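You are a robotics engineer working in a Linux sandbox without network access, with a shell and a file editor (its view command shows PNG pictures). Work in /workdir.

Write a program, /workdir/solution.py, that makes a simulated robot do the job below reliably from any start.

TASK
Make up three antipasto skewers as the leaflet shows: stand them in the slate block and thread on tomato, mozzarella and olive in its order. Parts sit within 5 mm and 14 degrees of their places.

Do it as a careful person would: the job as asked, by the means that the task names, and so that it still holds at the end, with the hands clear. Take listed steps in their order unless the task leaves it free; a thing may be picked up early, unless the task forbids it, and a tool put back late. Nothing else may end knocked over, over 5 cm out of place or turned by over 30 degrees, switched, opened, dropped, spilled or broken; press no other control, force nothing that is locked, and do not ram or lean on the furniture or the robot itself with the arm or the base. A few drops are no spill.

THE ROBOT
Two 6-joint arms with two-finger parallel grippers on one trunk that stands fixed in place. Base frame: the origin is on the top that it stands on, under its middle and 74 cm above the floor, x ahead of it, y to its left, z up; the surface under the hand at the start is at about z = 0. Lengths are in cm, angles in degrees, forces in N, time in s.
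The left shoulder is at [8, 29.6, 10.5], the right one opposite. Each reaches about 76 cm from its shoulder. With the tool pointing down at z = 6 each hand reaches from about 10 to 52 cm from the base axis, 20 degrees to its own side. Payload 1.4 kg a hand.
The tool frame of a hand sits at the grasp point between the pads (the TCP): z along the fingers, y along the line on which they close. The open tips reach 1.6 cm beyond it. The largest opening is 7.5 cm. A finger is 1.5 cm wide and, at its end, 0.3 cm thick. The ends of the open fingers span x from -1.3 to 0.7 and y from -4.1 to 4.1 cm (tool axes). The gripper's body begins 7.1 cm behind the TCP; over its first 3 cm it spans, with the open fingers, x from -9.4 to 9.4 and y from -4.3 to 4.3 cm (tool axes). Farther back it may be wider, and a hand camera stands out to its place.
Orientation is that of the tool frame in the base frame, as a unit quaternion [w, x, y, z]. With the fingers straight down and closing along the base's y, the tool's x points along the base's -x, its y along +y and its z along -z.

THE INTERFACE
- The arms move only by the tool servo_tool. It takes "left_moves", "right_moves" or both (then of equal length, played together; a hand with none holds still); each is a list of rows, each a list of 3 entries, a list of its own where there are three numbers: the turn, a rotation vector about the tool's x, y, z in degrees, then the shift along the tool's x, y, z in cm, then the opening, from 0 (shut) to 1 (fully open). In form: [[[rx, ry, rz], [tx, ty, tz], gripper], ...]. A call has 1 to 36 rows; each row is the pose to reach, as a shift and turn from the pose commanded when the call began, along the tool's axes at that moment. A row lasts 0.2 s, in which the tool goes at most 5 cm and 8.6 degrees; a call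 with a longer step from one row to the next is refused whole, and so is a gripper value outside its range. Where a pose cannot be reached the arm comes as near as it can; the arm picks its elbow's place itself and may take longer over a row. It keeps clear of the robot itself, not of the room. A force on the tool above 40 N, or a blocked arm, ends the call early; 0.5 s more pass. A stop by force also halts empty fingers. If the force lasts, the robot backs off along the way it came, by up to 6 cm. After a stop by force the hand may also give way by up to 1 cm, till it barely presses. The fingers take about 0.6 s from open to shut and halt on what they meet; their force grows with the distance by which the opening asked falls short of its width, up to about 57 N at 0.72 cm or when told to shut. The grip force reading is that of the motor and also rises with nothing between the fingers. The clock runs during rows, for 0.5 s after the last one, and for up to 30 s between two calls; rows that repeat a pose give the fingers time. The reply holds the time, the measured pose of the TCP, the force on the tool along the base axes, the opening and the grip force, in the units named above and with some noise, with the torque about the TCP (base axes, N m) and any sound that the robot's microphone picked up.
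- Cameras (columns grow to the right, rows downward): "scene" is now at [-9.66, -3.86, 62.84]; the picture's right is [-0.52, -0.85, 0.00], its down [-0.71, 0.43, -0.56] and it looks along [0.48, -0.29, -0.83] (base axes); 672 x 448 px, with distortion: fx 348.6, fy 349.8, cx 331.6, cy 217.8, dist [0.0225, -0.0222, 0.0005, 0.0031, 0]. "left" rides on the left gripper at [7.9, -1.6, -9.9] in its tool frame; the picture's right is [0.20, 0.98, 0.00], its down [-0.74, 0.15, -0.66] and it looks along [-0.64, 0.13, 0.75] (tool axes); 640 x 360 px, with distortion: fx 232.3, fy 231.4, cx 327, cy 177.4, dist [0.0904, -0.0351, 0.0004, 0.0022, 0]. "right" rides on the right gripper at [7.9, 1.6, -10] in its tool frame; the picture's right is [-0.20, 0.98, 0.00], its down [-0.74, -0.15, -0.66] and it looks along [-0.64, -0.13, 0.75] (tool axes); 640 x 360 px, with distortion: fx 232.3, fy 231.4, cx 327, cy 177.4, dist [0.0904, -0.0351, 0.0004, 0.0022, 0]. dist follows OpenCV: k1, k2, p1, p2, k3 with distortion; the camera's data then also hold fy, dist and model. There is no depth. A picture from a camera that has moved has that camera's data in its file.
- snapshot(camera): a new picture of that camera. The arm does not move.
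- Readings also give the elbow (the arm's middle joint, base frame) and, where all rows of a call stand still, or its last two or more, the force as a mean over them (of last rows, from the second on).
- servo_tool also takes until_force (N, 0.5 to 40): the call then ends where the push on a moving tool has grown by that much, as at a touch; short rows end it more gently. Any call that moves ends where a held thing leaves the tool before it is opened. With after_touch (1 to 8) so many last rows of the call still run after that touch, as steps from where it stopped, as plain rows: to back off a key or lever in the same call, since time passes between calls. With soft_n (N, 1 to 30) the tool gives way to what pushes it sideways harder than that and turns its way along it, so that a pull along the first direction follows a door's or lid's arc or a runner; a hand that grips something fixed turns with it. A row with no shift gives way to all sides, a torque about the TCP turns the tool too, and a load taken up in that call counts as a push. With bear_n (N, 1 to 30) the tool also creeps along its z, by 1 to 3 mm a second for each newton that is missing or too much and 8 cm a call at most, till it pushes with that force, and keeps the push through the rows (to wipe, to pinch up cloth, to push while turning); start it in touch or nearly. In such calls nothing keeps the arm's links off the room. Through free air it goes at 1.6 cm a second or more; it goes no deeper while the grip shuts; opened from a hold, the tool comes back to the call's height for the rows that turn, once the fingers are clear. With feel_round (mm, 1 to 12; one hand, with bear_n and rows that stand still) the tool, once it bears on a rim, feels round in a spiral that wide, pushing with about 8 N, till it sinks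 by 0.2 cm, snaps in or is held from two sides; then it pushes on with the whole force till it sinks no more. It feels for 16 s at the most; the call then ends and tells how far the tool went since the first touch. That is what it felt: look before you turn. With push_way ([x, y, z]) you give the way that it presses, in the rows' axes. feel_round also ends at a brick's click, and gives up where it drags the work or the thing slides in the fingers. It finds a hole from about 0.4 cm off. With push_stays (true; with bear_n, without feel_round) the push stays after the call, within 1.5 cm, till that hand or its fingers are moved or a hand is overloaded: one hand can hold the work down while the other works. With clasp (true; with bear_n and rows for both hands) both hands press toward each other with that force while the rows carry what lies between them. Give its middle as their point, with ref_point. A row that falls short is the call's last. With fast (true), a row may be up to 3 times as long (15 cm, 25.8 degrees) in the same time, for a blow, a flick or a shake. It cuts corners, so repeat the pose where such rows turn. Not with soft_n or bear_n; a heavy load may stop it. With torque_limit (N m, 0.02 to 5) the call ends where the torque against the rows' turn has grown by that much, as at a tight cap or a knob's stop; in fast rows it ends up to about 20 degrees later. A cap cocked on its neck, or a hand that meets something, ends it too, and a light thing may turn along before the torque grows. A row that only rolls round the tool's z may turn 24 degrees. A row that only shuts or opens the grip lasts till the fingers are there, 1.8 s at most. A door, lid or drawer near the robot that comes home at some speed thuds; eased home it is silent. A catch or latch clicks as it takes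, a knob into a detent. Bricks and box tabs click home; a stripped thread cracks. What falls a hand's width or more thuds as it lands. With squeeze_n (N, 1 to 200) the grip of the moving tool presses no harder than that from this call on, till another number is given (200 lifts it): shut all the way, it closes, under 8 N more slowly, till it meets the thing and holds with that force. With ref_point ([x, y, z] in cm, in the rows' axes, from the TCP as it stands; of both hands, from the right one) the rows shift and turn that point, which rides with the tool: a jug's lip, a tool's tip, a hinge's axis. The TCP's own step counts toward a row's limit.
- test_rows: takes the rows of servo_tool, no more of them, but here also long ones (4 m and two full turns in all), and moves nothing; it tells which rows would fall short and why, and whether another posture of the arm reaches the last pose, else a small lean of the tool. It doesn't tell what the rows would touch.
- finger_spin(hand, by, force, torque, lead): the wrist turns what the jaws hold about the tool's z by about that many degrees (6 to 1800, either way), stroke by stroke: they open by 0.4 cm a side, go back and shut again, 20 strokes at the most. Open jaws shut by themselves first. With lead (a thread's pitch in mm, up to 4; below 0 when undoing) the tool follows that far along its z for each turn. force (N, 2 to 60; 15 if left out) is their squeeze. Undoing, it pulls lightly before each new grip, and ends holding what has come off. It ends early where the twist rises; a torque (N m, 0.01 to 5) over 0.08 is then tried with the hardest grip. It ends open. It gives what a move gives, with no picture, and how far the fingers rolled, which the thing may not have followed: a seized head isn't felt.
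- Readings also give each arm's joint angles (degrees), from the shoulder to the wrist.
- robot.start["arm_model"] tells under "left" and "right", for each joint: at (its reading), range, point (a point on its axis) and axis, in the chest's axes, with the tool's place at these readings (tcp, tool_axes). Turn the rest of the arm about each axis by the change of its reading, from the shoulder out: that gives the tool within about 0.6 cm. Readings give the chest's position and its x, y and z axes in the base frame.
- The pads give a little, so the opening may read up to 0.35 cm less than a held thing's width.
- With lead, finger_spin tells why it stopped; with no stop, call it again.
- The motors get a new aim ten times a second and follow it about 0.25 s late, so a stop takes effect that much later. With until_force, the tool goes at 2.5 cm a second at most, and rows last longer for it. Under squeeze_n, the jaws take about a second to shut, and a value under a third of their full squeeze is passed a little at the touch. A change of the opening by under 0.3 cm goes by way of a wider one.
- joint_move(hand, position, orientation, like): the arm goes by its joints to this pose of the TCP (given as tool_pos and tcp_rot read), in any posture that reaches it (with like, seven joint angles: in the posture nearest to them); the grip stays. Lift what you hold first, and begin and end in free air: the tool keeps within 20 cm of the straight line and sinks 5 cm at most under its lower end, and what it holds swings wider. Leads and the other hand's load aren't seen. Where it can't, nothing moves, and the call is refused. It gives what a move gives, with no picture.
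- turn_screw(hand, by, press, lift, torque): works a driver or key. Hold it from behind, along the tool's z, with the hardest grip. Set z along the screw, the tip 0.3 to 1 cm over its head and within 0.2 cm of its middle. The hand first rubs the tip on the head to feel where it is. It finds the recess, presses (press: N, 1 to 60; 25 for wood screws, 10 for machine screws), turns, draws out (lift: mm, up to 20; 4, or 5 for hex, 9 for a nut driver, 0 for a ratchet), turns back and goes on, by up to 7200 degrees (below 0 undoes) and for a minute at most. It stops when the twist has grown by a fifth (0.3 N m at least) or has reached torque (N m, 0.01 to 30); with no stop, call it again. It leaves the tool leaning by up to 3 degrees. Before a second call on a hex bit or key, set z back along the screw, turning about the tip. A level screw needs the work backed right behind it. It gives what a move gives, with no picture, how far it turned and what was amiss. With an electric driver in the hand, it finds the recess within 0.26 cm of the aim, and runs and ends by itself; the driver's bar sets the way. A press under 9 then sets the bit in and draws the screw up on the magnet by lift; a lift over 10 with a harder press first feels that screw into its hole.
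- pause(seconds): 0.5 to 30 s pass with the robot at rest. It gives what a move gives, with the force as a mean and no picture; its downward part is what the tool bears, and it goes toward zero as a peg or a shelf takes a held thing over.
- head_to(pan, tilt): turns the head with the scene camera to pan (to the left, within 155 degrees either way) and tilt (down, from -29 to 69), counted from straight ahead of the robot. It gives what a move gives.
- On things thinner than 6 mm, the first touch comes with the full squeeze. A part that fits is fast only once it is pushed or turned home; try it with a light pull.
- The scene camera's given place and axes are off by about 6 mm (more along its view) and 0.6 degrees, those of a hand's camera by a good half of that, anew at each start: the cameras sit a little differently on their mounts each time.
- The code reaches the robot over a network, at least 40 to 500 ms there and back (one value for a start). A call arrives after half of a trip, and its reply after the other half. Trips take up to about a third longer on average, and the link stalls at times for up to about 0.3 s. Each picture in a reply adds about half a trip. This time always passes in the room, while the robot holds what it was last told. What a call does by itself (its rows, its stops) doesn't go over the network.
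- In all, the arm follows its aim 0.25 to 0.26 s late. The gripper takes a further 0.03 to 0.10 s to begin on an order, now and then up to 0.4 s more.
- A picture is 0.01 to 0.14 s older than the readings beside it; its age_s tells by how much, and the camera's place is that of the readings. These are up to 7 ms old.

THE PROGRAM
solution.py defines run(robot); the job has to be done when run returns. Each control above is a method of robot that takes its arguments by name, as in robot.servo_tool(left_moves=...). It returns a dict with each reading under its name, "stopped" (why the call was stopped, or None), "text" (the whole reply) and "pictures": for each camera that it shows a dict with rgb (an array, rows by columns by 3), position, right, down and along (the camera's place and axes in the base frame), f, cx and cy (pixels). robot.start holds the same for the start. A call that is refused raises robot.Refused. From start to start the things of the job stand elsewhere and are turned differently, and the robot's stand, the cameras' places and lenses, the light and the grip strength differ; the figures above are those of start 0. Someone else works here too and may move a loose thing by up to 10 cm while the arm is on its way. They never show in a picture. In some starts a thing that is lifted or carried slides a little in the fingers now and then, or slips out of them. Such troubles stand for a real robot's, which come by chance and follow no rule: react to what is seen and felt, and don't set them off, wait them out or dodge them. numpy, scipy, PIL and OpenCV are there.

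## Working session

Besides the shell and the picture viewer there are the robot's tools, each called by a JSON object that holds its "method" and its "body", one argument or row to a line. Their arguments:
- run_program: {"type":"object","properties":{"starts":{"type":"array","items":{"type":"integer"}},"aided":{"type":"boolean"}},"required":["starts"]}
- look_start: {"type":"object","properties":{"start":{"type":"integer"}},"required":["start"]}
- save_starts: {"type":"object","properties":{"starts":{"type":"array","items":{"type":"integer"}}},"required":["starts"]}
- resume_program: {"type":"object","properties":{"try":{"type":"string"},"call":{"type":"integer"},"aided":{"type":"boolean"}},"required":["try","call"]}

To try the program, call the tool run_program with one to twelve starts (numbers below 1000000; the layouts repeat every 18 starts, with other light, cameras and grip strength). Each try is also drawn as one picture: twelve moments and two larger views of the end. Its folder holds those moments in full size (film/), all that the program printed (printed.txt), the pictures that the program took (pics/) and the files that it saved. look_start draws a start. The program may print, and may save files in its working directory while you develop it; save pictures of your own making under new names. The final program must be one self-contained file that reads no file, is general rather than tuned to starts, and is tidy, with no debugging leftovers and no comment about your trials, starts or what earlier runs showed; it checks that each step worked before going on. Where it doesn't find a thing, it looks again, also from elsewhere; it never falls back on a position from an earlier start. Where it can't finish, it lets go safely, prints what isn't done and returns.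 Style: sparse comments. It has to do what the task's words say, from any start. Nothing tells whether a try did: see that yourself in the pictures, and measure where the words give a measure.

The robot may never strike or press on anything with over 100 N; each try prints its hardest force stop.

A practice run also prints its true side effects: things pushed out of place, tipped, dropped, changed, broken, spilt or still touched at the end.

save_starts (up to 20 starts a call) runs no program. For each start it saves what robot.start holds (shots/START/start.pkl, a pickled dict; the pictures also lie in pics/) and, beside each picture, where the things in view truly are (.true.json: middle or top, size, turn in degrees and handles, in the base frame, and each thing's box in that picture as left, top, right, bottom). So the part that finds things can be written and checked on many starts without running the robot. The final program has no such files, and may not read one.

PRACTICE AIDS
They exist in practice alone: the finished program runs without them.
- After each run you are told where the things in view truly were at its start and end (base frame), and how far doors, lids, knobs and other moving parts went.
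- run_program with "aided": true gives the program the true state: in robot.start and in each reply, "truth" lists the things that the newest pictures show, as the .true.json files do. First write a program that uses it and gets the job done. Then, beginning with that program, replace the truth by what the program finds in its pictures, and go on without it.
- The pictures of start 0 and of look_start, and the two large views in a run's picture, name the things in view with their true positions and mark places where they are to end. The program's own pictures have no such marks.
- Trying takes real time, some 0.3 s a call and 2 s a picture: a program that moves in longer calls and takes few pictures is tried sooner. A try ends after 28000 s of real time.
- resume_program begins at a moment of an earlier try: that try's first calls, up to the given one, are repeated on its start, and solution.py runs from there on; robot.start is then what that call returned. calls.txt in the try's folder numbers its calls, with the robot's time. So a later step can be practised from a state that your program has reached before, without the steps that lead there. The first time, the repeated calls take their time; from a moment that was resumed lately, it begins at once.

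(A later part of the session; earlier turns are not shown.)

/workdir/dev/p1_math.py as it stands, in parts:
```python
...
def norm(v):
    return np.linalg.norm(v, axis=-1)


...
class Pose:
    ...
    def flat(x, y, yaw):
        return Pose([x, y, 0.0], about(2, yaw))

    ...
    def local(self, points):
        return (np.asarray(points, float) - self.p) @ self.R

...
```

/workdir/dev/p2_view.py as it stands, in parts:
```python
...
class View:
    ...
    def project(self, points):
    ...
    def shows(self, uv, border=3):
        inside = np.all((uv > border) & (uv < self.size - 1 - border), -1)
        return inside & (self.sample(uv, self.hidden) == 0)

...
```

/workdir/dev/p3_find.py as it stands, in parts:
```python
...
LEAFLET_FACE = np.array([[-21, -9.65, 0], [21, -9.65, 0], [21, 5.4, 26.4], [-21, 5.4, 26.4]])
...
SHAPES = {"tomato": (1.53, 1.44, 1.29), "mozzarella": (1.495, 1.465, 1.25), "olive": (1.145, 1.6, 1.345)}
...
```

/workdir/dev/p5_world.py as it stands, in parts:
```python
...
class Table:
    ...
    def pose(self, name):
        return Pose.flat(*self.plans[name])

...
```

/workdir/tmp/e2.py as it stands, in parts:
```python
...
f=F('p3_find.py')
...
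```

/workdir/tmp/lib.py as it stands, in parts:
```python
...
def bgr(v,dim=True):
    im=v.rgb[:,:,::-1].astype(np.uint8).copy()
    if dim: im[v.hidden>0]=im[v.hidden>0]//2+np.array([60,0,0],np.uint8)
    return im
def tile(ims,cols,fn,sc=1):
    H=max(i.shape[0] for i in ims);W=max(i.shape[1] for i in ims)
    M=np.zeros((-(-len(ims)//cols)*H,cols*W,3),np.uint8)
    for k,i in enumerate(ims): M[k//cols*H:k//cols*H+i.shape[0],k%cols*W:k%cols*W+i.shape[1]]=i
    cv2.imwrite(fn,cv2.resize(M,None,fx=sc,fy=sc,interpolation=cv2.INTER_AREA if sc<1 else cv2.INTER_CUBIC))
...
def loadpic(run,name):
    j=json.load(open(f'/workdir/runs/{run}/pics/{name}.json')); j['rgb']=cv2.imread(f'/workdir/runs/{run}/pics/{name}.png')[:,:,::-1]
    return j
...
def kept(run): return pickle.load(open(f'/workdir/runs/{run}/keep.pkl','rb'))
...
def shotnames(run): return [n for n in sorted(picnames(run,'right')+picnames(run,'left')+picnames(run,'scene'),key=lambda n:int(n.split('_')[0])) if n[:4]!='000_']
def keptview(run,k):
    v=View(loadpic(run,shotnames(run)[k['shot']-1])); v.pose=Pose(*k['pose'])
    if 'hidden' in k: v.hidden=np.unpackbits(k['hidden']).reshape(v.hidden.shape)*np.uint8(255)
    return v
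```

```bash
cd /workdir; export PYTHONPATH=$PYTHONPATH:tmp; cat > tmp/l2.py <<'E'
from lib import *
import re
ims=[]
for run in ['041_start146','040_start113','040_start115','032_start143','032_start139','032_start130']:
    plan=None
    for l in open(f'runs/{run}/out.txt'):
        m=re.match(r'\d+ find leaflet \[.*?\] \S+ \[(.*?)\]',l)
        if m: plan=np.array(m[1].split(),float)
    face=Pose.flat(*plan)(LEAFLET_FACE); best=None
    for name in shotnames(run):
        v=View(loadpic(run,name)); uv=v.project(face)
        if (v.pose.local(face)[:,2]>5).all() and v.shows(uv).all():
            a=cv2.contourArea(uv.astype(np.float32))
            M=cv2.getPerspectiveTransform(uv.astype(np.float32),np.float32([[0,380],[525,380],[525,0],[0,0]]))
            im=cv2.warpPerspective(bgr(v,False),M,(525,380),flags=cv2.INTER_CUBIC)
            a*= (im.min(2)>100).mean()**4
            if best is None or a>best[0]: best=a,im
    ims.append(best[1])
tile(ims,3,'tmp/a.png')
E
python3 tmp/l2.py
```

```text
(no output)
```

View /workdir/tmp/a.png

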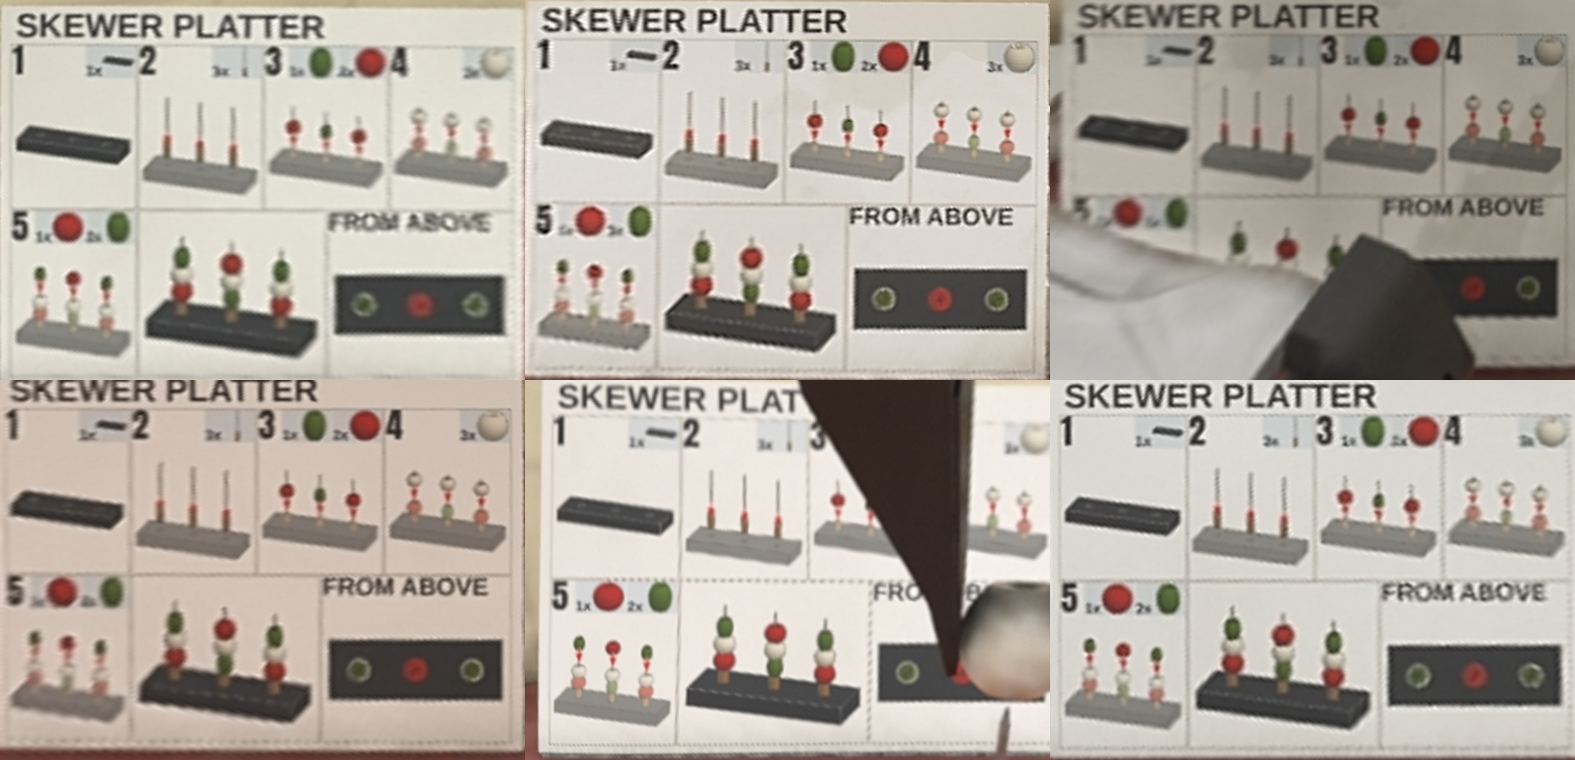

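```bash
cd /workdir; export PYTHONPATH=$PYTHONPATH:tmp; cat > tmp/l3.py <<'E'
from lib import *
G={}
for d in sorted(glob.glob('runs/04[01]_*')+glob.glob('runs/03[2349]_*')):
    run=d[5:]
    for k in kept(run):
        if k['tag'] in('track',) and k['kind']!='skewer' and k['truth']:
            t=k['truth']; t=t['things'] if isinstance(t,dict) else t
            L=[x for x in t if k['kind'] in x['name'] and 'tub' not in x['name'] and 'jar' not in x['name'] and norm(np.array(x['centre'])-k['point'])<1]
            if not L: continue
            tilt=L[0]['tilt']; key=(k['kind'],0 if tilt<10 else 2 if tilt>170 else 1)
            G.setdefault(key,[]).append((run,k))
ims=[]
for kind in SHAPES:
    for o,n in((0,2),(2,3),(1,2)):
        L=G.get((kind,o),[])[1::2]
        for j in range(n):
            if j>=len(L): ims.append(np.zeros((210,210,3),np.uint8)); continue
            run,k=L[j]; v=keptview(run,k); u=v.project(k['point']); r=int(2.0*v.f[0]/v.pose.local(k['point'])[2])
            im=cv2.resize(cv2.getRectSubPix(bgr(v,False),(2*r,2*r),tuple(map(float,u))),(210,210),interpolation=cv2.INTER_CUBIC)
            cv2.putText(im,['up','lying','flipped'][o],(3,18),0,.6,(0,255,255),2); ims.append(im)
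tile(ims,7,'tmp/a.png')
E
python3 tmp/l3.py
```

```text
(no output)
```

View /workdir/tmp/a.png

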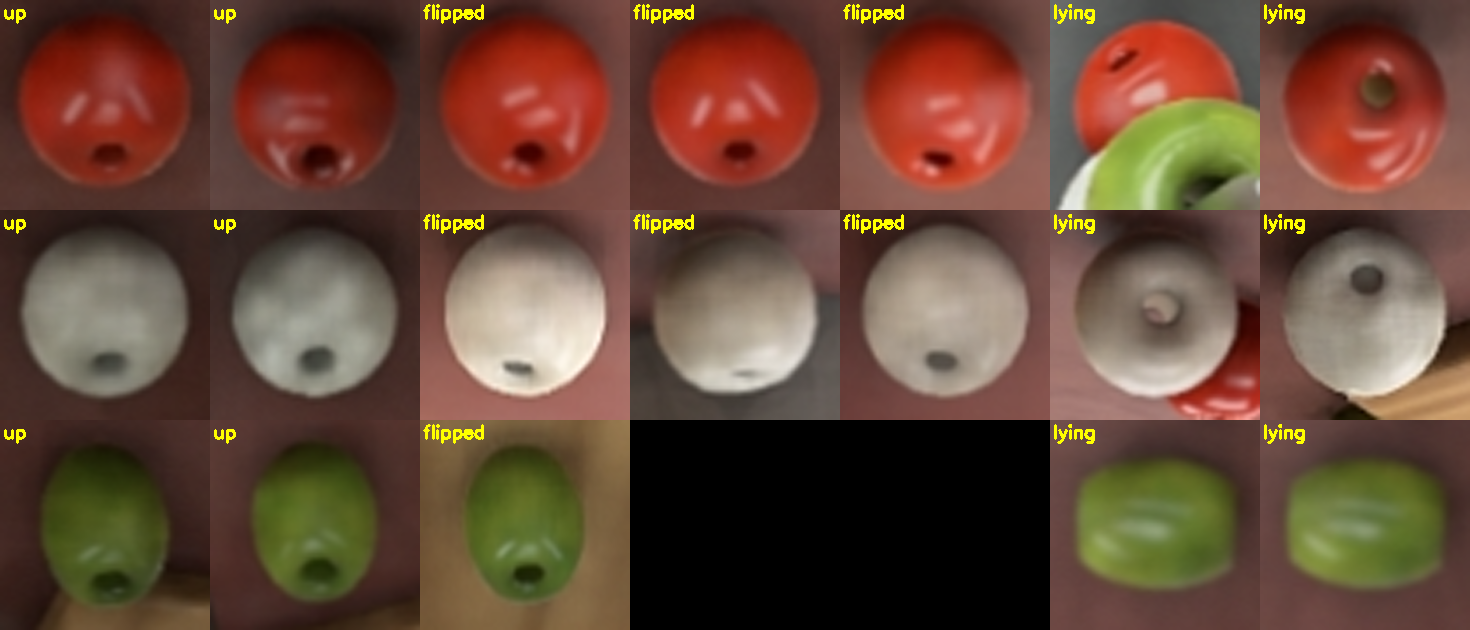

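```bash
cd /workdir && ls && ls dev bak && wc -l dev/*.py && cp -r dev bak/dev041 && cat dev/build.py && cat dev/xbase.py
```

```text
bak
dev
dev_bak1
out.txt
pics
runs
shots
solution.py
start0
tmp
bak:
dev021
dev024
dev029
dev032
dev032b

dev:
base.py
build.py
cam.py
e1.py
e2.py
e3.py
e4.py
kin.py
mont.py
p1_math.py
p2_view.py
p3_find.py
p4_arm.py
p5_world.py
p6_eye.py
p7_job.py
x1.py
x2.py
x3.py
x4.py
x5.py
x6.py
xbase.py
xdrop.py
xdrop2.py
    44 dev/base.py
     3 dev/build.py
    19 dev/cam.py
    23 dev/e1.py
    18 dev/e2.py
    28 dev/e3.py
    31 dev/e4.py
    29 dev/kin.py
    14 dev/mont.py
   124 dev/p1_math.py
   211 dev/p2_view.py
   207 dev/p3_find.py
   230 dev/p4_arm.py
   327 dev/p5_world.py
   106 dev/p6_eye.py
   700 dev/p7_job.py
    49 dev/x1.py
    65 dev/x2.py
    16 dev/x3.py
     7 dev/x4.py
    28 dev/x5.py
    12 dev/x6.py
    55 dev/xbase.py
    33 dev/xdrop.py
    24 dev/xdrop2.py
  2403 total
import sys,glob
parts=sorted(glob.glob('/workdir/dev/p[0-9]_*.py'))+['/workdir/dev/'+a for a in sys.argv[1:]]
open('/workdir/solution.py','w').write(''.join(open(f).read() for f in parts))


import pickle, traceback, time
np.set_printoptions(precision=2, suppress=True, linewidth=200, legacy="1.25")
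OUT = open("out.txt", "w"); KEEP = []; TRUTHS = []
def note(*a):
    print(SPY.n, *a, file=OUT, flush=True)
def keep(tag, view, **k):
    KEEP.append(dict(tag=tag, n=SPY.n, shot=SPY.shots, pose=(view.pose.p, view.pose.R), truth=SPY.truth, hidden=np.packbits(view.hidden > 0), **{a: copy.deepcopy(b) for a, b in k.items()}))
class Spy:
    shots = 0
    def __init__(s, r):
        s.r, s.start, s.Refused, s.n, s.truth, s.last = r, r.start, r.Refused, 0, r.start.get("truth"), None
    def __getattr__(s, name):
        def call(**k):
            s.n += 1; s.shots += name == 'snapshot'
            res = getattr(s.r, name)(**k)
            s.truth = res.get("truth") or s.truth
            if name != "snapshot": s.last = res
            else: TRUTHS.append((s.n, s.truth))
            if res.get("stopped") and "as was asked" not in res["stopped"]: note("   CALL", name, "stopped:", res["stopped"])
            if "sound" in res.get("text", "") or "heard" in res.get("text", ""): note("   SOUND", [l for l in res["text"].split("\n") if "sound" in l or "heard" in l])
            return res
        return call
def true_things(name=None):
    t = SPY.truth or []; t = t["things"] if isinstance(t, dict) else t
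    return [x for x in t if name is None or name in x["name"]]
def true_near(name, p):
    L = [t for t in true_things(name) if "tub" not in t["name"] and "jar" not in t["name"]]
    if not L: return None
    t = min(L, key=lambda t: norm(np.array(t["centre"]) - p))
    return np.array(t["centre"]), t["tilt"]
def true_offset(kind, seen, target, view):
    if kind == "skewer" or not true_things("skewer") or not true_near(kind, seen.point): return ""
    f, tilt = true_near(kind, seen.point); s, _ = true_near("skewer", np.r_[target[:2], 7.7])
    F = about(2, heading(seen.point - view.pose.p)); d = f - s - 6.7 * UP; mine = seen.point - np.r_[target[:2], 14.4]
    return "TRUE off", (d @ F), "err", (mine - d) @ F, tilt
def audit(table):
    if not SPY.truth: return
    out = []
    for name in table.plans:
        t = true_things(name)
        if t: out.append((name, table.plans[name][:2] - t[0]["centre"][:2], round(wrap(table.plans[name][2] - t[0]["yaw"], 90), 1)))
    bad = [(p.kind, p.point, p.point - true_near(p.kind, p.point)[0]) for p in table.pieces if not p.on and p.kind != "skewer" and true_near(p.kind, p.point) and norm(p.point - true_near(p.kind, p.point)[0]) > 1.2]
    note("      audit", *["%s %s %s" % o for o in out], [len(table.loose(k)) for k in SHAPES])
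def run(robot):
    global SPY
    SPY = Spy(robot)
    t0 = time.process_time()
    try:
        Job(SPY).run()
    except Exception:
        note(traceback.format_exc())
    note("cpu", time.process_time() - t0, "pictures", SPY.shots)
    pickle.dump(KEEP, open("keep.pkl", "wb")); pickle.dump(TRUTHS, open("truths.pkl", "wb"))
```

```bash
cd /workdir && cat dev/p1_math.py dev/p2_view.py
```

```text
"""Stands three skewers in the slate block and threads tomato, mozzarella and olive on them.

The head camera maps the table. The hand camera, located by the slate's outline, guides every
grasp and insertion, since the arm's own readings are some millimetres and degrees off.
Lengths are in cm, angles in degrees.
"""
import contextlib
import copy
import itertools

import cv2
import numpy as np
from scipy import ndimage
from scipy.optimize import least_squares
from scipy.spatial.transform import Rotation

UP = np.array([0.0, 0.0, 1.0])
DOWN = np.diag([-1.0, 1.0, -1.0])


def norm(v):
    return np.linalg.norm(v, axis=-1)


def unit(v):
    v = np.asarray(v, float)
    return v / np.maximum(norm(v), 1e-9)[..., None]


def wrap(a, period=360.0):
    return (a + period / 2) % period - period / 2


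def heading(v):
    return np.degrees(np.arctan2(v[..., 1], v[..., 0]))


def angle(a, b):
    return np.degrees(np.arccos(np.clip(np.sum(unit(a) * unit(b), -1), -1, 1)))


def about(axis, a):
    a = np.radians(np.asarray(a, float))
    M = np.zeros(a.shape + (3, 3))
    i, j = (axis + 1) % 3, (axis + 2) % 3
    M[..., axis, axis] = 1
    M[..., i, i] = M[..., j, j] = np.cos(a)
    M[..., j, i] = np.sin(a)
    M[..., i, j] = -np.sin(a)
    return M


def turn(v):
    return cv2.Rodrigues(np.radians(np.asarray(v, float)))[0]


def turn_of(R):
    return np.degrees(Rotation.from_matrix(R).as_rotvec())


def swing(a, b):
    """The shortest rotation that takes direction a to direction b."""
    return turn(unit(np.cross(a, b)) * angle(a, b))


def attitude(yaw, pitch):
    """Fingers down, leaning by pitch toward the heading yaw, away from the hand camera."""
    return about(2, yaw) @ about(1, -np.asarray(pitch, float)) @ DOWN


def across(axis):
    a = unit(np.cross(axis, UP if abs(axis[2]) < 0.9 else [1.0, 0.0, 0.0]))
    return a, np.cross(axis, a)


def ring(centre, radius, n, axis=UP):
    """Points on a circle and their tangents."""
    a, b = across(axis)
    t = np.linspace(0, 2 * np.pi, n, endpoint=False)[:, None]
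    return centre + radius * (np.cos(t) * a + np.sin(t) * b), np.cos(t) * b - np.sin(t) * a


def line(a, b, n):
    a, b = np.asarray(a, float), np.asarray(b, float)
    t = ((np.arange(n) + 0.5) / n)[:, None]
    return a + t * (b - a), np.tile(unit(b - a), (n, 1))


def grid(*values):
    return (g.ravel() for g in np.meshgrid(*values))


def joined(parts):
    return tuple(np.concatenate(p) for p in zip(*parts))


class Pose:
    def __init__(self, p, R):
        self.p, self.R = np.array(p, float), np.array(R, float)

    @staticmethod
    def flat(x, y, yaw):
        return Pose([x, y, 0.0], about(2, yaw))

    def __call__(self, points):
        return np.asarray(points, float) @ self.R.T + self.p

    def __matmul__(self, other):
        return Pose(self(other.p), self.R @ other.R)

    def local(self, points):
        return (np.asarray(points, float) - self.p) @ self.R

    def inv(self):
        return Pose(-self.p @ self.R, self.R.T)

    def shifted(self, by):
        return Pose(self.p + by, self.R)

    def nudged(self, x):
        return Pose(self.p + x[:3], turn(x[3:6]) @ self.R)

    def plan(self):
        return np.array([self.p[0], self.p[1], heading(self.R[:, 0])])


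# ---------------------------------------------------------------- pictures

class View:
    def __init__(self, pic):
        self.rgb = np.asarray(pic["rgb"], np.float32)
        self.smooth = cv2.GaussianBlur(400 * (self.rgb / 255) ** 2.2, (0, 0), 0.7)
        self.size = np.array(self.rgb.shape[1::-1])
        self.f = np.array([pic["f"], pic.get("fy", pic["f"])])
        self.centre = np.array([pic["cx"], pic["cy"]])
        self.dist = np.array(pic.get("dist", np.zeros(5)), float)
        u, _, vt = np.linalg.svd(np.array([pic["right"], pic["down"], pic["along"]], float).T)
        self.pose = Pose(pic["position"], u @ vt)
        self.hidden = np.zeros(self.rgb.shape[:2], np.uint8)
        self.colour, self.sides, self.weight = np.zeros(3), None, 0.5
        self.classify()

    def classify(self):
        """Sorts pixels by colour, with greys and the table as white balance and exposure."""
        log = np.log(cv2.GaussianBlur(self.rgb, (0, 0), 0.8) + 8)
        rg, gb, light = log[..., 0] - log[..., 1], log[..., 1] - log[..., 2], log.max(2)
        grey = (np.abs(rg - 0.03) < 0.15) & (np.abs(gb - 0.02) < 0.12) & (light > 4.0)
        table = (rg > 0.26) & (rg < 0.75) & (gb < 0.19)
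        if grey.sum() > 500:
            rg = rg - np.median(rg[grey])
        if table.sum() > 500:
            gb = gb - np.median(gb[table]) + 0.03
        light = light - np.median(light[table] if table.sum() > 500 else light)
        plain = (rg < 0.17) & (gb < 0.22)
        self.is_ = {
            "tomato": (rg > 0.72) & (rg + 0.5 * light + 0.5 * gb > 0.95),
            "olive": (rg < 0.06) & (gb > 0.42),
            "mozzarella": plain & (light > -0.1),
            "skewer": (rg > 0.05) & (rg < 0.65) & (gb > 0.2),
            "white": plain & (gb < 0.15) & (light > 0.1),
            "slate": plain & (light < 0.1),
            "wood": (rg > 0.08) & (rg < 0.45) & (gb > 0.2) & (light > 0.1),
            "table": (rg > 0.2) & (rg < 0.8) & (gb < 0.2),
        }
        self.may_be = {"tomato": rg > 0.68, "olive": (rg < 0.12) & (gb > 0.25), "skewer": self.is_["skewer"],
                       "mozzarella": (rg < 0.25) & (gb < 0.3) & (light > -0.5)}

    def at(self, pose):
        view = copy.copy(self)
        view.pose = pose
        return view

    def unmasked(self):
        view = copy.copy(self)
        view.hidden = np.zeros_like(self.hidden)
        return view

    def seeking(self, kind, uv):
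        """A copy that favours the rim of a thing of this kind, seen at these pixels, over its shading."""
        view = copy.copy(self)
        view.sides = self.may_be[kind].astype(np.float32), self.is_[kind].astype(np.float32)
        if kind != "skewer":
            view.colour = unit(np.median(unit(self.sample(uv)), 0))
        return view

    def without(self, rods=(), hulls=()):
        """A copy in which these rods (end, end, radius) and convex bodies count as hidden."""
        view = copy.copy(self)
        view.hidden = self.hidden.copy()
        for a, b, r in rods:
            ends = np.array([a, b])
            if np.all(self.pose.local(ends)[:, 2] > r + 0.5) and angle(ends - self.pose.p, self.pose.R[:, 2]).min() < 70:
                view.hide(np.concatenate([ring(c, r, 10, unit(c - self.pose.p))[0] for c in ends]), 1)
        for points in hulls:
            view.hide(points, 3)
        return view

    def share(self, uv, *colours):
        """How many of these pixels, as far as they are shown, have one of the colours."""
        uv = uv[self.shows(uv, 0)].round().astype(int)
        return np.any([self.is_[c][uv[:, 1], uv[:, 0]] for c in colours], 0).sum() / max(len(uv), 1)

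    def project(self, points):
        q = self.pose.local(points)
        z = np.maximum(q[..., 2], 0.05)
        x, y = q[..., 0] / z, q[..., 1] / z
        r2 = np.minimum(x * x + y * y, 2.6)
        k1, k2, p1, p2, k3 = self.dist
        g = 1 + r2 * (k1 + r2 * (k2 + r2 * k3))
        xc, yc = np.clip(x, -2, 2), np.clip(y, -2, 2)
        u = x * g + 2 * p1 * xc * yc + p2 * (r2 + 2 * xc * xc)
        v = y * g + p1 * (r2 + 2 * yc * yc) + 2 * p2 * xc * yc
        return np.stack([u, v], -1) * self.f + self.centre

    def ray(self, uv):
        uv = np.asarray(uv, float)
        n = cv2.undistortPoints(((uv - self.centre) / self.f).reshape(-1, 1, 2), np.eye(3), self.dist)
        d = np.c_[n.reshape(-1, 2), np.ones(len(n))] @ self.pose.R.T
        return unit(d).reshape(uv.shape[:-1] + (3,))

    def on_level(self, uv, z):
        d = self.ray(uv)
        return self.pose.p + d * (z - self.pose.p[2]) / np.minimum(d[..., 2:], -1e-3)

    def sample(self, uv, image=None):
        image = self.smooth if image is None else image
        uv = np.asarray(uv, np.float32)
        flat = np.clip(uv.reshape(-1, 2), -9, 2000)
        pad = np.zeros((-len(flat) % 512, 2), np.float32)
        grid = np.concatenate([flat, pad]).reshape(-1, 512, 2)
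        out = cv2.remap(image, grid, None, cv2.INTER_LINEAR, borderMode=cv2.BORDER_REPLICATE)
        return out.reshape((-1,) + image.shape[2:])[:len(flat)].reshape(uv.shape[:-1] + image.shape[2:])

    def shows(self, uv, border=3):
        inside = np.all((uv > border) & (uv < self.size - 1 - border), -1)
        return inside & (self.sample(uv, self.hidden) == 0)

    def hide(self, points, grow=0):
        points = np.asarray(points, float)
        points = points[self.pose.local(points)[:, 2] > 0.5]
        if len(points) < 2:
            return
        hull = cv2.convexHull(np.clip(self.project(points), -3000, 3000).round().astype(np.int32))
        cv2.fillConvexPoly(self.hidden, hull, 255)
        if grow:
            cv2.polylines(self.hidden, [hull], True, 255, 2 * grow + 1)

    def outline(self, points, tangents):
        uv = self.project(points)
        t = unit(self.project(points + 0.01 * tangents) - uv)
        return uv, np.stack([t[:, 1], -t[:, 0]], -1)


def find_edges(view, uv, normal, reach):
    """Offset along each normal to the colour edge next to it, and that edge's strength."""
    t = np.arange(-reach - 1.0, reach + 5.01, 0.5)
    n = 4 * reach + 1
    along = normal[:, ::-1] * [1, -1]
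    spots = uv[:, None] + t[:, None] * normal[:, None]
    profile = sum(view.sample(spots + s * along[:, None]) for s in (-0.8, 0, 0.8)) / 3
    food = view.colour.any()
    if food:
        profile = 400 * (profile / 400) ** 0.8
    change = profile[:, 2:] - profile[:, :-2]
    # Before a background of another hue, a change of brightness alone may be only shading.
    other_hue = np.clip(norm(np.cross(unit(profile[:, n + 2:n + 4].mean(1)), view.colour)) / 0.15 - 0.8, 0, 1)
    change -= 0.6 * (other_hue[:, None] * (change @ view.colour))[..., None] * view.colour
    slope = norm(change) / (profile[:, 1:-1].mean((1, 2))[:, None] + 8) * (1.25 if food else 1)
    peaks = slope[:, 1:-1] * ((slope[:, 1:-1] >= slope[:, :-2]) & (slope[:, 1:-1] >= slope[:, 2:]))
    if food:
        peaks = np.maximum(peaks - 0.8 * ndimage.grey_opening(slope, (1, 13))[:, 1:-1], 0)
    t, spots, strength = t[2:n + 2], spots[:, 2:n + 2], peaks[:, :n]
    if view.sides:
        depths = ((1.5, 1), (2.5, 1), (4, 0.8), (6, 0.6))[:4 if food else 2]
        inner = np.max([w * view.sample(spots - s * normal[:, None], view.sides[0]) for s, w in depths], 0)
        outer = view.sample(spots + 2.5 * normal[:, None], view.sides[1])
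        strength = strength * (0.15 + 0.85 * inner) * (1 - 0.9 * outer)
    score = strength * np.exp(-0.5 * (t / reach) ** 2)
    if food:
        score /= np.hypot(1, np.max([peaks[:, j:j + n] for j in range(2, 9)], 0) / 0.15)
    k, rows = score.argmax(1), np.arange(len(uv))
    a, b, c = (slope[rows, k + j] for j in range(3))
    return t[k] + 0.25 * np.clip((a - c) / np.minimum(a - 2 * b + c, -1e-9), -1, 1), strength[rows, k]


class Fit:
    """Moves the parameters x till outline(x), pixels and normals, lies on edges in the view.

    The prior has the given mean and spread, a covariance or a list of deviations."""

    def __init__(self, view, outline, mean, spread, reaches=(6, 4, 3, 2, 2), start=None):
        mean, spread = np.array(mean, float), np.array(spread, float)
        self.cov = spread if spread.ndim == 2 else np.diag(spread ** 2)
        prior = np.linalg.inv(self.cov)
        self.x = x = np.array(mean if start is None else start, float)
        self.seen = self.count = self.share = self.merit = self.surprise = 0
        for reach in reaches:
            uv, normal = outline(x)
            seen = view.shows(uv)
            if seen.sum() < 6:
                return
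            J = np.stack([np.sum((outline(x + 1e-3 * e)[0] - uv) * normal, 1) / 1e-3
                          for e in np.eye(len(x))], 1)[seen]
            offset, strength = find_edges(view, uv[seen], normal[seen], reach)
            trust = np.clip(strength / 0.04 - 0.6, 0, 1)
            step = np.zeros(len(x))
            for scale in np.geomspace(reach, max(reach / 5, 0.5), 5):
                w = trust / (1 + ((offset - J @ step) / scale) ** 2) ** 2 / 0.4 ** 2
                H = J.T @ (w[:, None] * J) + prior
                step = np.linalg.solve(H, J.T @ (w * offset) + prior @ (mean - x))
            x += step
        self.seen, self.count = int(seen.sum()), int(np.sum((np.abs(offset - J @ step) < 0.9) & (trust > 0.3)))
        self.share = self.count / self.seen
        self.merit = self.count * self.share
        self.cov = np.linalg.inv(H)
        self.surprise = float(np.sqrt((x - mean) @ prior @ (x - mean)))


def block_edges(size, eye, step=0.5):
    """Visible edges of a box that stands on the origin, seen from eye."""
    half = np.array(size[:2]) / 2
    corners = half * np.array([[1, 1], [-1, 1], [-1, -1], [1, -1]])
    parts = []
    for a, b in zip(corners, np.roll(corners, -1, 0)):
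        n = round(norm(b - a) / step)
        facing = np.dot(eye[:2] - a, unit(a + b)) / max(eye[2], 1.0)
        if not 0 < facing < 0.15:
            parts.append(line([*a, size[2]], [*b, size[2]], n))
        if facing > 0.15:
            parts.append(line([*a, 0], [*b, 0], n // 2))
    return joined(parts)


def box_corners(lo, hi):
    return np.array(list(itertools.product(*zip(lo, hi))), float)
```

```bash
cd /workdir && cat dev/p3_find.py
```

```text
# ---------------------------------------------------------------- the things and how to find them

SLATE, HOLDER, BOARD = (23.0, 8.0, 2.7), (16.0, 5.0, 2.2), (18.0, 18.0, 1.2)
BLOCKS = {"slate": SLATE, "holder": HOLDER, "board": BOARD}
COLOURS = {"slate": "slate", "holder": "white", "board": "wood"}
SLATE_HOLES, HOLDER_HOLES, HOLE_RADIUS = (-7.5, 0.0, 7.5), (-5.5, 0.0, 5.5), 0.745
SLATE_FLOOR, HOLDER_FLOOR = 1.0, 0.6
HANDLE_RADIUS, FOOT_RADIUS, HANDLE_LENGTH, SKEWER_LENGTH = 0.7, 0.62, 3.5, 13.4
LEAFLET_FACE = np.array([[-21, -9.65, 0], [21, -9.65, 0], [21, 5.4, 26.4], [-21, 5.4, 26.4]])
LEAFLET_FOOT = np.array([[-21, -9.65, 0], [21, -9.65, 0], [21, 9.65, 0], [-21, 9.65, 0]])

# Spheroids with cut ends: radius, half axis along the bore, half height.
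SHAPES = {"tomato": (1.53, 1.44, 1.29), "mozzarella": (1.495, 1.465, 1.25), "olive": (1.145, 1.6, 1.345)}

# The leaflet's steps 3 to 5: what goes on each skewer along the slate, lowest layer first.
LAYERS = (("tomato", "olive", "tomato"),
          ("mozzarella", "mozzarella", "mozzarella"),
          ("olive", "tomato", "olive"))

CELL = 0.5
GRID = np.stack(np.meshgrid(np.arange(-35, 100, CELL), np.arange(-90, 90, CELL), indexing="ij"), -1)


def colour_map(views, colour, level):
    """Seen from above: 1 where the views show a block of this colour and height, -1 where not, else 0."""
    top, foot = (np.dstack([GRID, np.full(GRID.shape[:2], z)]) for z in (level, 0.3))
    total, count = np.zeros((2,) + GRID.shape[:2], np.float32)
    for view in views:
        uv = view.project(top)
        seen = view.shows(uv)
        bare = view.sample(view.project(foot), (view.is_["table"] & ~view.is_[colour]).astype(np.float32))
        total += seen * (2 * view.sample(uv, view.is_[colour].astype(np.float32)) * (1 - bare) - 1)
        count += seen
    return total / np.maximum(count, 1)


def find_block(views, size, colour, allowed=None, rim=2.0):
    """The plan (x, y, yaw) of the best rectangle of this colour, and its score, 1 at the most."""
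    chart = colour_map(views, colour, size[2])
    if allowed is not None:
        chart[~allowed] = np.minimum(chart[~allowed], 0)
    n = int((np.hypot(*size[:2]) / 2 + rim) / CELL) + 1
    cells = np.stack(np.meshgrid(*[np.arange(-n, n + 1) * CELL] * 2, indexing="ij"), -1)
    best = None, -1.0
    for yaw in np.arange(0, 90 if size[0] == size[1] else 180, 4.0):
        out = (np.abs(cells @ about(2, yaw)[:2, :2]) - np.array(size[:2]) / 2).max(-1)
        inner, outer = out < 0, (out >= 0) & (out < rim)
        kernel = (inner / inner.sum() - outer / outer.sum()).astype(np.float32) / 2
        score = cv2.filter2D(chart, -1, kernel, borderType=cv2.BORDER_CONSTANT)
        k = np.unravel_index(score.argmax(), score.shape)
        if score[k] > best[1]:
            best = np.r_[GRID[k], yaw], float(score[k])
    return best


def edges_of(name, plan, view):
    """The edges of a block or the leaflet that the view may show, in the thing's own frame."""
    if name == "leaflet":
        return joined([line(a, b, 30) for a, b in zip(LEAFLET_FACE, np.roll(LEAFLET_FACE, -1, 0))])
    parts = [block_edges(BLOCKS[name], Pose.flat(*plan).local(view.pose.p))]
    if name == "slate":
        parts += [ring(np.array([x, 0, SLATE[2]]), HOLE_RADIUS, 16) for x in SLATE_HOLES]
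    return joined(parts)


def refine_plan(view, name, plan, spread):
    """The best fit of a thing's edges from starts round a plan."""
    points, tangents = edges_of(name, plan, view)

    def outline(x):
        pose = Pose.flat(*x)
        return view.outline(pose(points), tangents @ pose.R.T)

    fits = []
    for start in Pose.flat(*plan)(1.3 * np.array([[0, 0, 0], [1, 0, 0], [-1, 0, 0], [0, 1, 0], [0, -1, 0]])):
        fits.append(Fit(view, outline, plan, [spread] * 3, (9, 6, 4, 3, 2, 2), np.r_[start[:2], plan[2]]))
        if fits[-1].share > 0.93 or fits[-1].seen < 20:
            break
    return max(fits, key=lambda f: f.merit - f.surprise ** 2)


def printed(view):
    """1 where the view shows white paper with print on it, else -1."""
    white = view.is_["white"].astype(np.uint8)
    grey = view.rgb.min(2)
    paper = cv2.morphologyEx(grey, cv2.MORPH_CLOSE, np.ones((13, 13)))
    sheet = cv2.morphologyEx(white, cv2.MORPH_CLOSE, np.ones((13, 13))) > 0
    ink = cv2.GaussianBlur(((grey < 0.7 * paper) & sheet).astype(np.float32), (0, 0), 7)
    return cv2.GaussianBlur(2 * sheet * np.clip(ink / 0.04, 0.2, 1).astype(np.float32) - 1, (0, 0), 2)


def leaflet_score(views, images, plans):
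    u, v = (g.reshape(-1, 1) for g in np.meshgrid(np.linspace(0.03, 0.97, 11), np.linspace(0.05, 0.95, 7)))
    t = np.linspace(0, 1, 9)[:, None]
    a, b, c, d = LEAFLET_FACE
    face = a + u * (b - a) + v * (d - a)
    down, side = unit(a - d) * 2, np.array([2, 0, 0])
    rim = np.concatenate([a + t * (b - a) + down, a + t * (b - a) + 2 * down, d + t * (c - d) - down,
                          (a + t * (d - a) - side)[3:], (b + t * (c - b) + side)[3:]])
    weights = np.r_[np.full(len(face), 0.6 / len(face)), np.full(len(rim), -0.4 / len(rim))]
    points = np.einsum("nij,mj->nmi", about(2, plans[:, 2]), np.r_[face, rim])
    points[..., :2] += plans[:, None, :2]
    total, count = np.zeros((2,) + points.shape[:2])
    for view, image in zip(views, images):
        uv = view.project(points)
        seen = view.shows(uv)
        total += seen * view.sample(uv, image)
        count += seen
    return (total / np.maximum(count, 1)) @ weights


def find_leaflet(views):
    """The plan of the leaflet's stand, its face toward the camera, and a score."""
    images = [printed(view) for view in views]
    plans = np.array(list(itertools.product(np.arange(-20, 95, 5.0), np.arange(-80, 81, 5.0),
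                                            np.arange(-180, 180, 12.0))))
    plans = plans[np.abs(wrap(heading(plans[:, :2] - views[0].pose.p[:2]) - 90 - plans[:, 2])) < 62]
    plans = plans[np.argsort(-leaflet_score(views, images, plans))[:8]]
    steps = np.array(list(itertools.product((-1, 0, 1), repeat=3))) * [1, 1, 2.5]
    for size in (3, 2, 2, 1, 1, 1, 0.5, 0.5):
        tries = plans[:, None] + size * steps
        score = leaflet_score(views, images, tries.reshape(-1, 3)).reshape(len(plans), -1)
        plans = tries[np.arange(len(plans)), score.argmax(1)]
    return plans[score.max(1).argmax()], float(score.max())


def food_edges(kind, centre, axis, eye, n=36):
    """Points and tangents of a piece's silhouette."""
    a, c, h = SHAPES[kind]
    sight = unit(centre - eye)
    side = ring(np.zeros(3), 1.0, n, sight)[0]
    lean = np.full((n, 1), a / norm(centre - eye))
    for _ in range(2):
        normal = side * np.sqrt(1 - lean ** 2) - sight * lean
        up = normal @ axis
        flat = normal - up[:, None] * axis
        z = np.clip(c * c * up / np.hypot(a * norm(flat), c * up), -h, h)
        rim = (a * np.sqrt(1 - (z / c) ** 2))[:, None] * unit(flat) + z[:, None] * axis
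        lean = np.sum(rim * normal, 1)[:, None] / norm(centre - eye)
    return centre + rim, unit(np.cross(normal, centre + rim - eye))


def handle_edges(foot, axis, eye, sunk=0.0):
    """Points and tangents of a handle's silhouette, but for the part sunk in a hole."""
    side = unit(np.cross(axis, foot - eye))
    front = np.cross(side, axis) * np.sign(np.dot(np.cross(side, axis), eye - foot))
    top = foot + HANDLE_LENGTH * axis
    parts = [line(foot + (sunk + 0.15) * axis + out, top + out, 12) for out in np.outer([-1, 1], HANDLE_RADIUS * side)]
    t = np.radians(np.linspace(-65, 65, 9))[:, None]
    for centre, out, r in [(top, -front, HANDLE_RADIUS)] + [(foot, front, FOOT_RADIUS)] * int(sunk == 0):
        parts.append((centre + r * (np.cos(t) * out + np.sin(t) * side), np.cos(t) * side - np.sin(t) * out))
    return joined(parts)


def half_height(kind, axis):
    """How far a piece along this axis reaches below its centre, or a skewer below its handle's end."""
    up = np.abs(axis[..., 2])
    flat = np.sqrt(np.maximum(1 - up ** 2, 0))
    if kind == "skewer":
        return HANDLE_RADIUS * flat
    a, c, h = SHAPES[kind]
    z = np.minimum(c * c * up / np.hypot(a * flat, c * up), h)
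    return a * np.sqrt(1 - (z / c) ** 2) * flat + z * up


def find_bore(view, piece):
    """The direction in which a piece's bore shows as a dark pit, and that pit's contrast."""
    rim = cv2.convexHull(piece.pixels(view, 1.0).round().astype(np.int32))
    body = cv2.fillConvexPoly(np.zeros_like(view.hidden), rim, 1) * (view.hidden == 0)
    light = view.smooth.max(2) - (piece.kind != "mozzarella") * view.smooth.min(2)
    light = np.log(np.minimum(light, np.percentile(view.sample(piece.pixels(view, 0.5), light), 80)) + 4) * body
    size = 2 * int(0.6 * view.f[0] / max(view.pose.local(piece.point)[2], 8)) + 1
    pits = cv2.morphologyEx(light, cv2.MORPH_BLACKHAT, cv2.getStructuringElement(cv2.MORPH_ELLIPSE, (size, size))) * body
    best = unit(view.pose.p - piece.point)
    t = np.linspace(0, 2 * np.pi, 8, endpoint=False)[:, None, None]
    for span, n in ((3.0, 61), (0.08, 9)):
        a, b = across(best)
        x, y = (g.reshape(-1, 1) for g in np.meshgrid(*[np.linspace(-span, span, n)] * 2))
        axes = unit(best + x * a + y * b)[np.hypot(x, y)[:, 0] <= span]
        u = unit(np.cross(axes, a))
        circle = np.cos(t) * u + np.sin(t) * np.cross(axes, u)
        middle = piece.point + (SHAPES[piece.kind][2] - 0.08) * axes
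        dark = sum(view.sample(view.project(middle + r * circle), pits).mean(0) for r in (0.1, 0.25)) / 2
        dark *= axes[:, 2] > -0.25
        best = axes[dark.argmax()]
    return best, float(dark.max())


def food_blobs(view, kind, reach):
    """Pixels at the middle of blobs with this food's colour and about its size on the table."""
    mask = view.is_[kind] & (view.hidden == 0)
    holes, n = ndimage.label(~mask)
    mask |= (np.bincount(holes.ravel()) < 350)[holes]
    depth = cv2.distanceTransform(mask.astype(np.uint8), cv2.DIST_L2, 5)
    depth = cv2.GaussianBlur(depth, (0, 0), 1.0)
    rows, cols = np.nonzero((depth > 1.3) & (depth == cv2.dilate(depth, np.ones((7, 7)))))
    found = []
    for row, col in sorted(zip(rows, cols), key=lambda k: -depth[k]):
        uv = np.array([col, row], float)
        point = view.pose.local(view.on_level(uv, 1.5))
        radius = view.f[0] * SHAPES[kind][0] / max(point[2], 1)
        fresh = all(norm(uv - other) > 1.3 * radius for other in found)
        if fresh and 0.5 * radius < depth[row, col] + 0.8 < 1.5 * radius and norm(point) < reach:
            found.append(uv)
    return found
```

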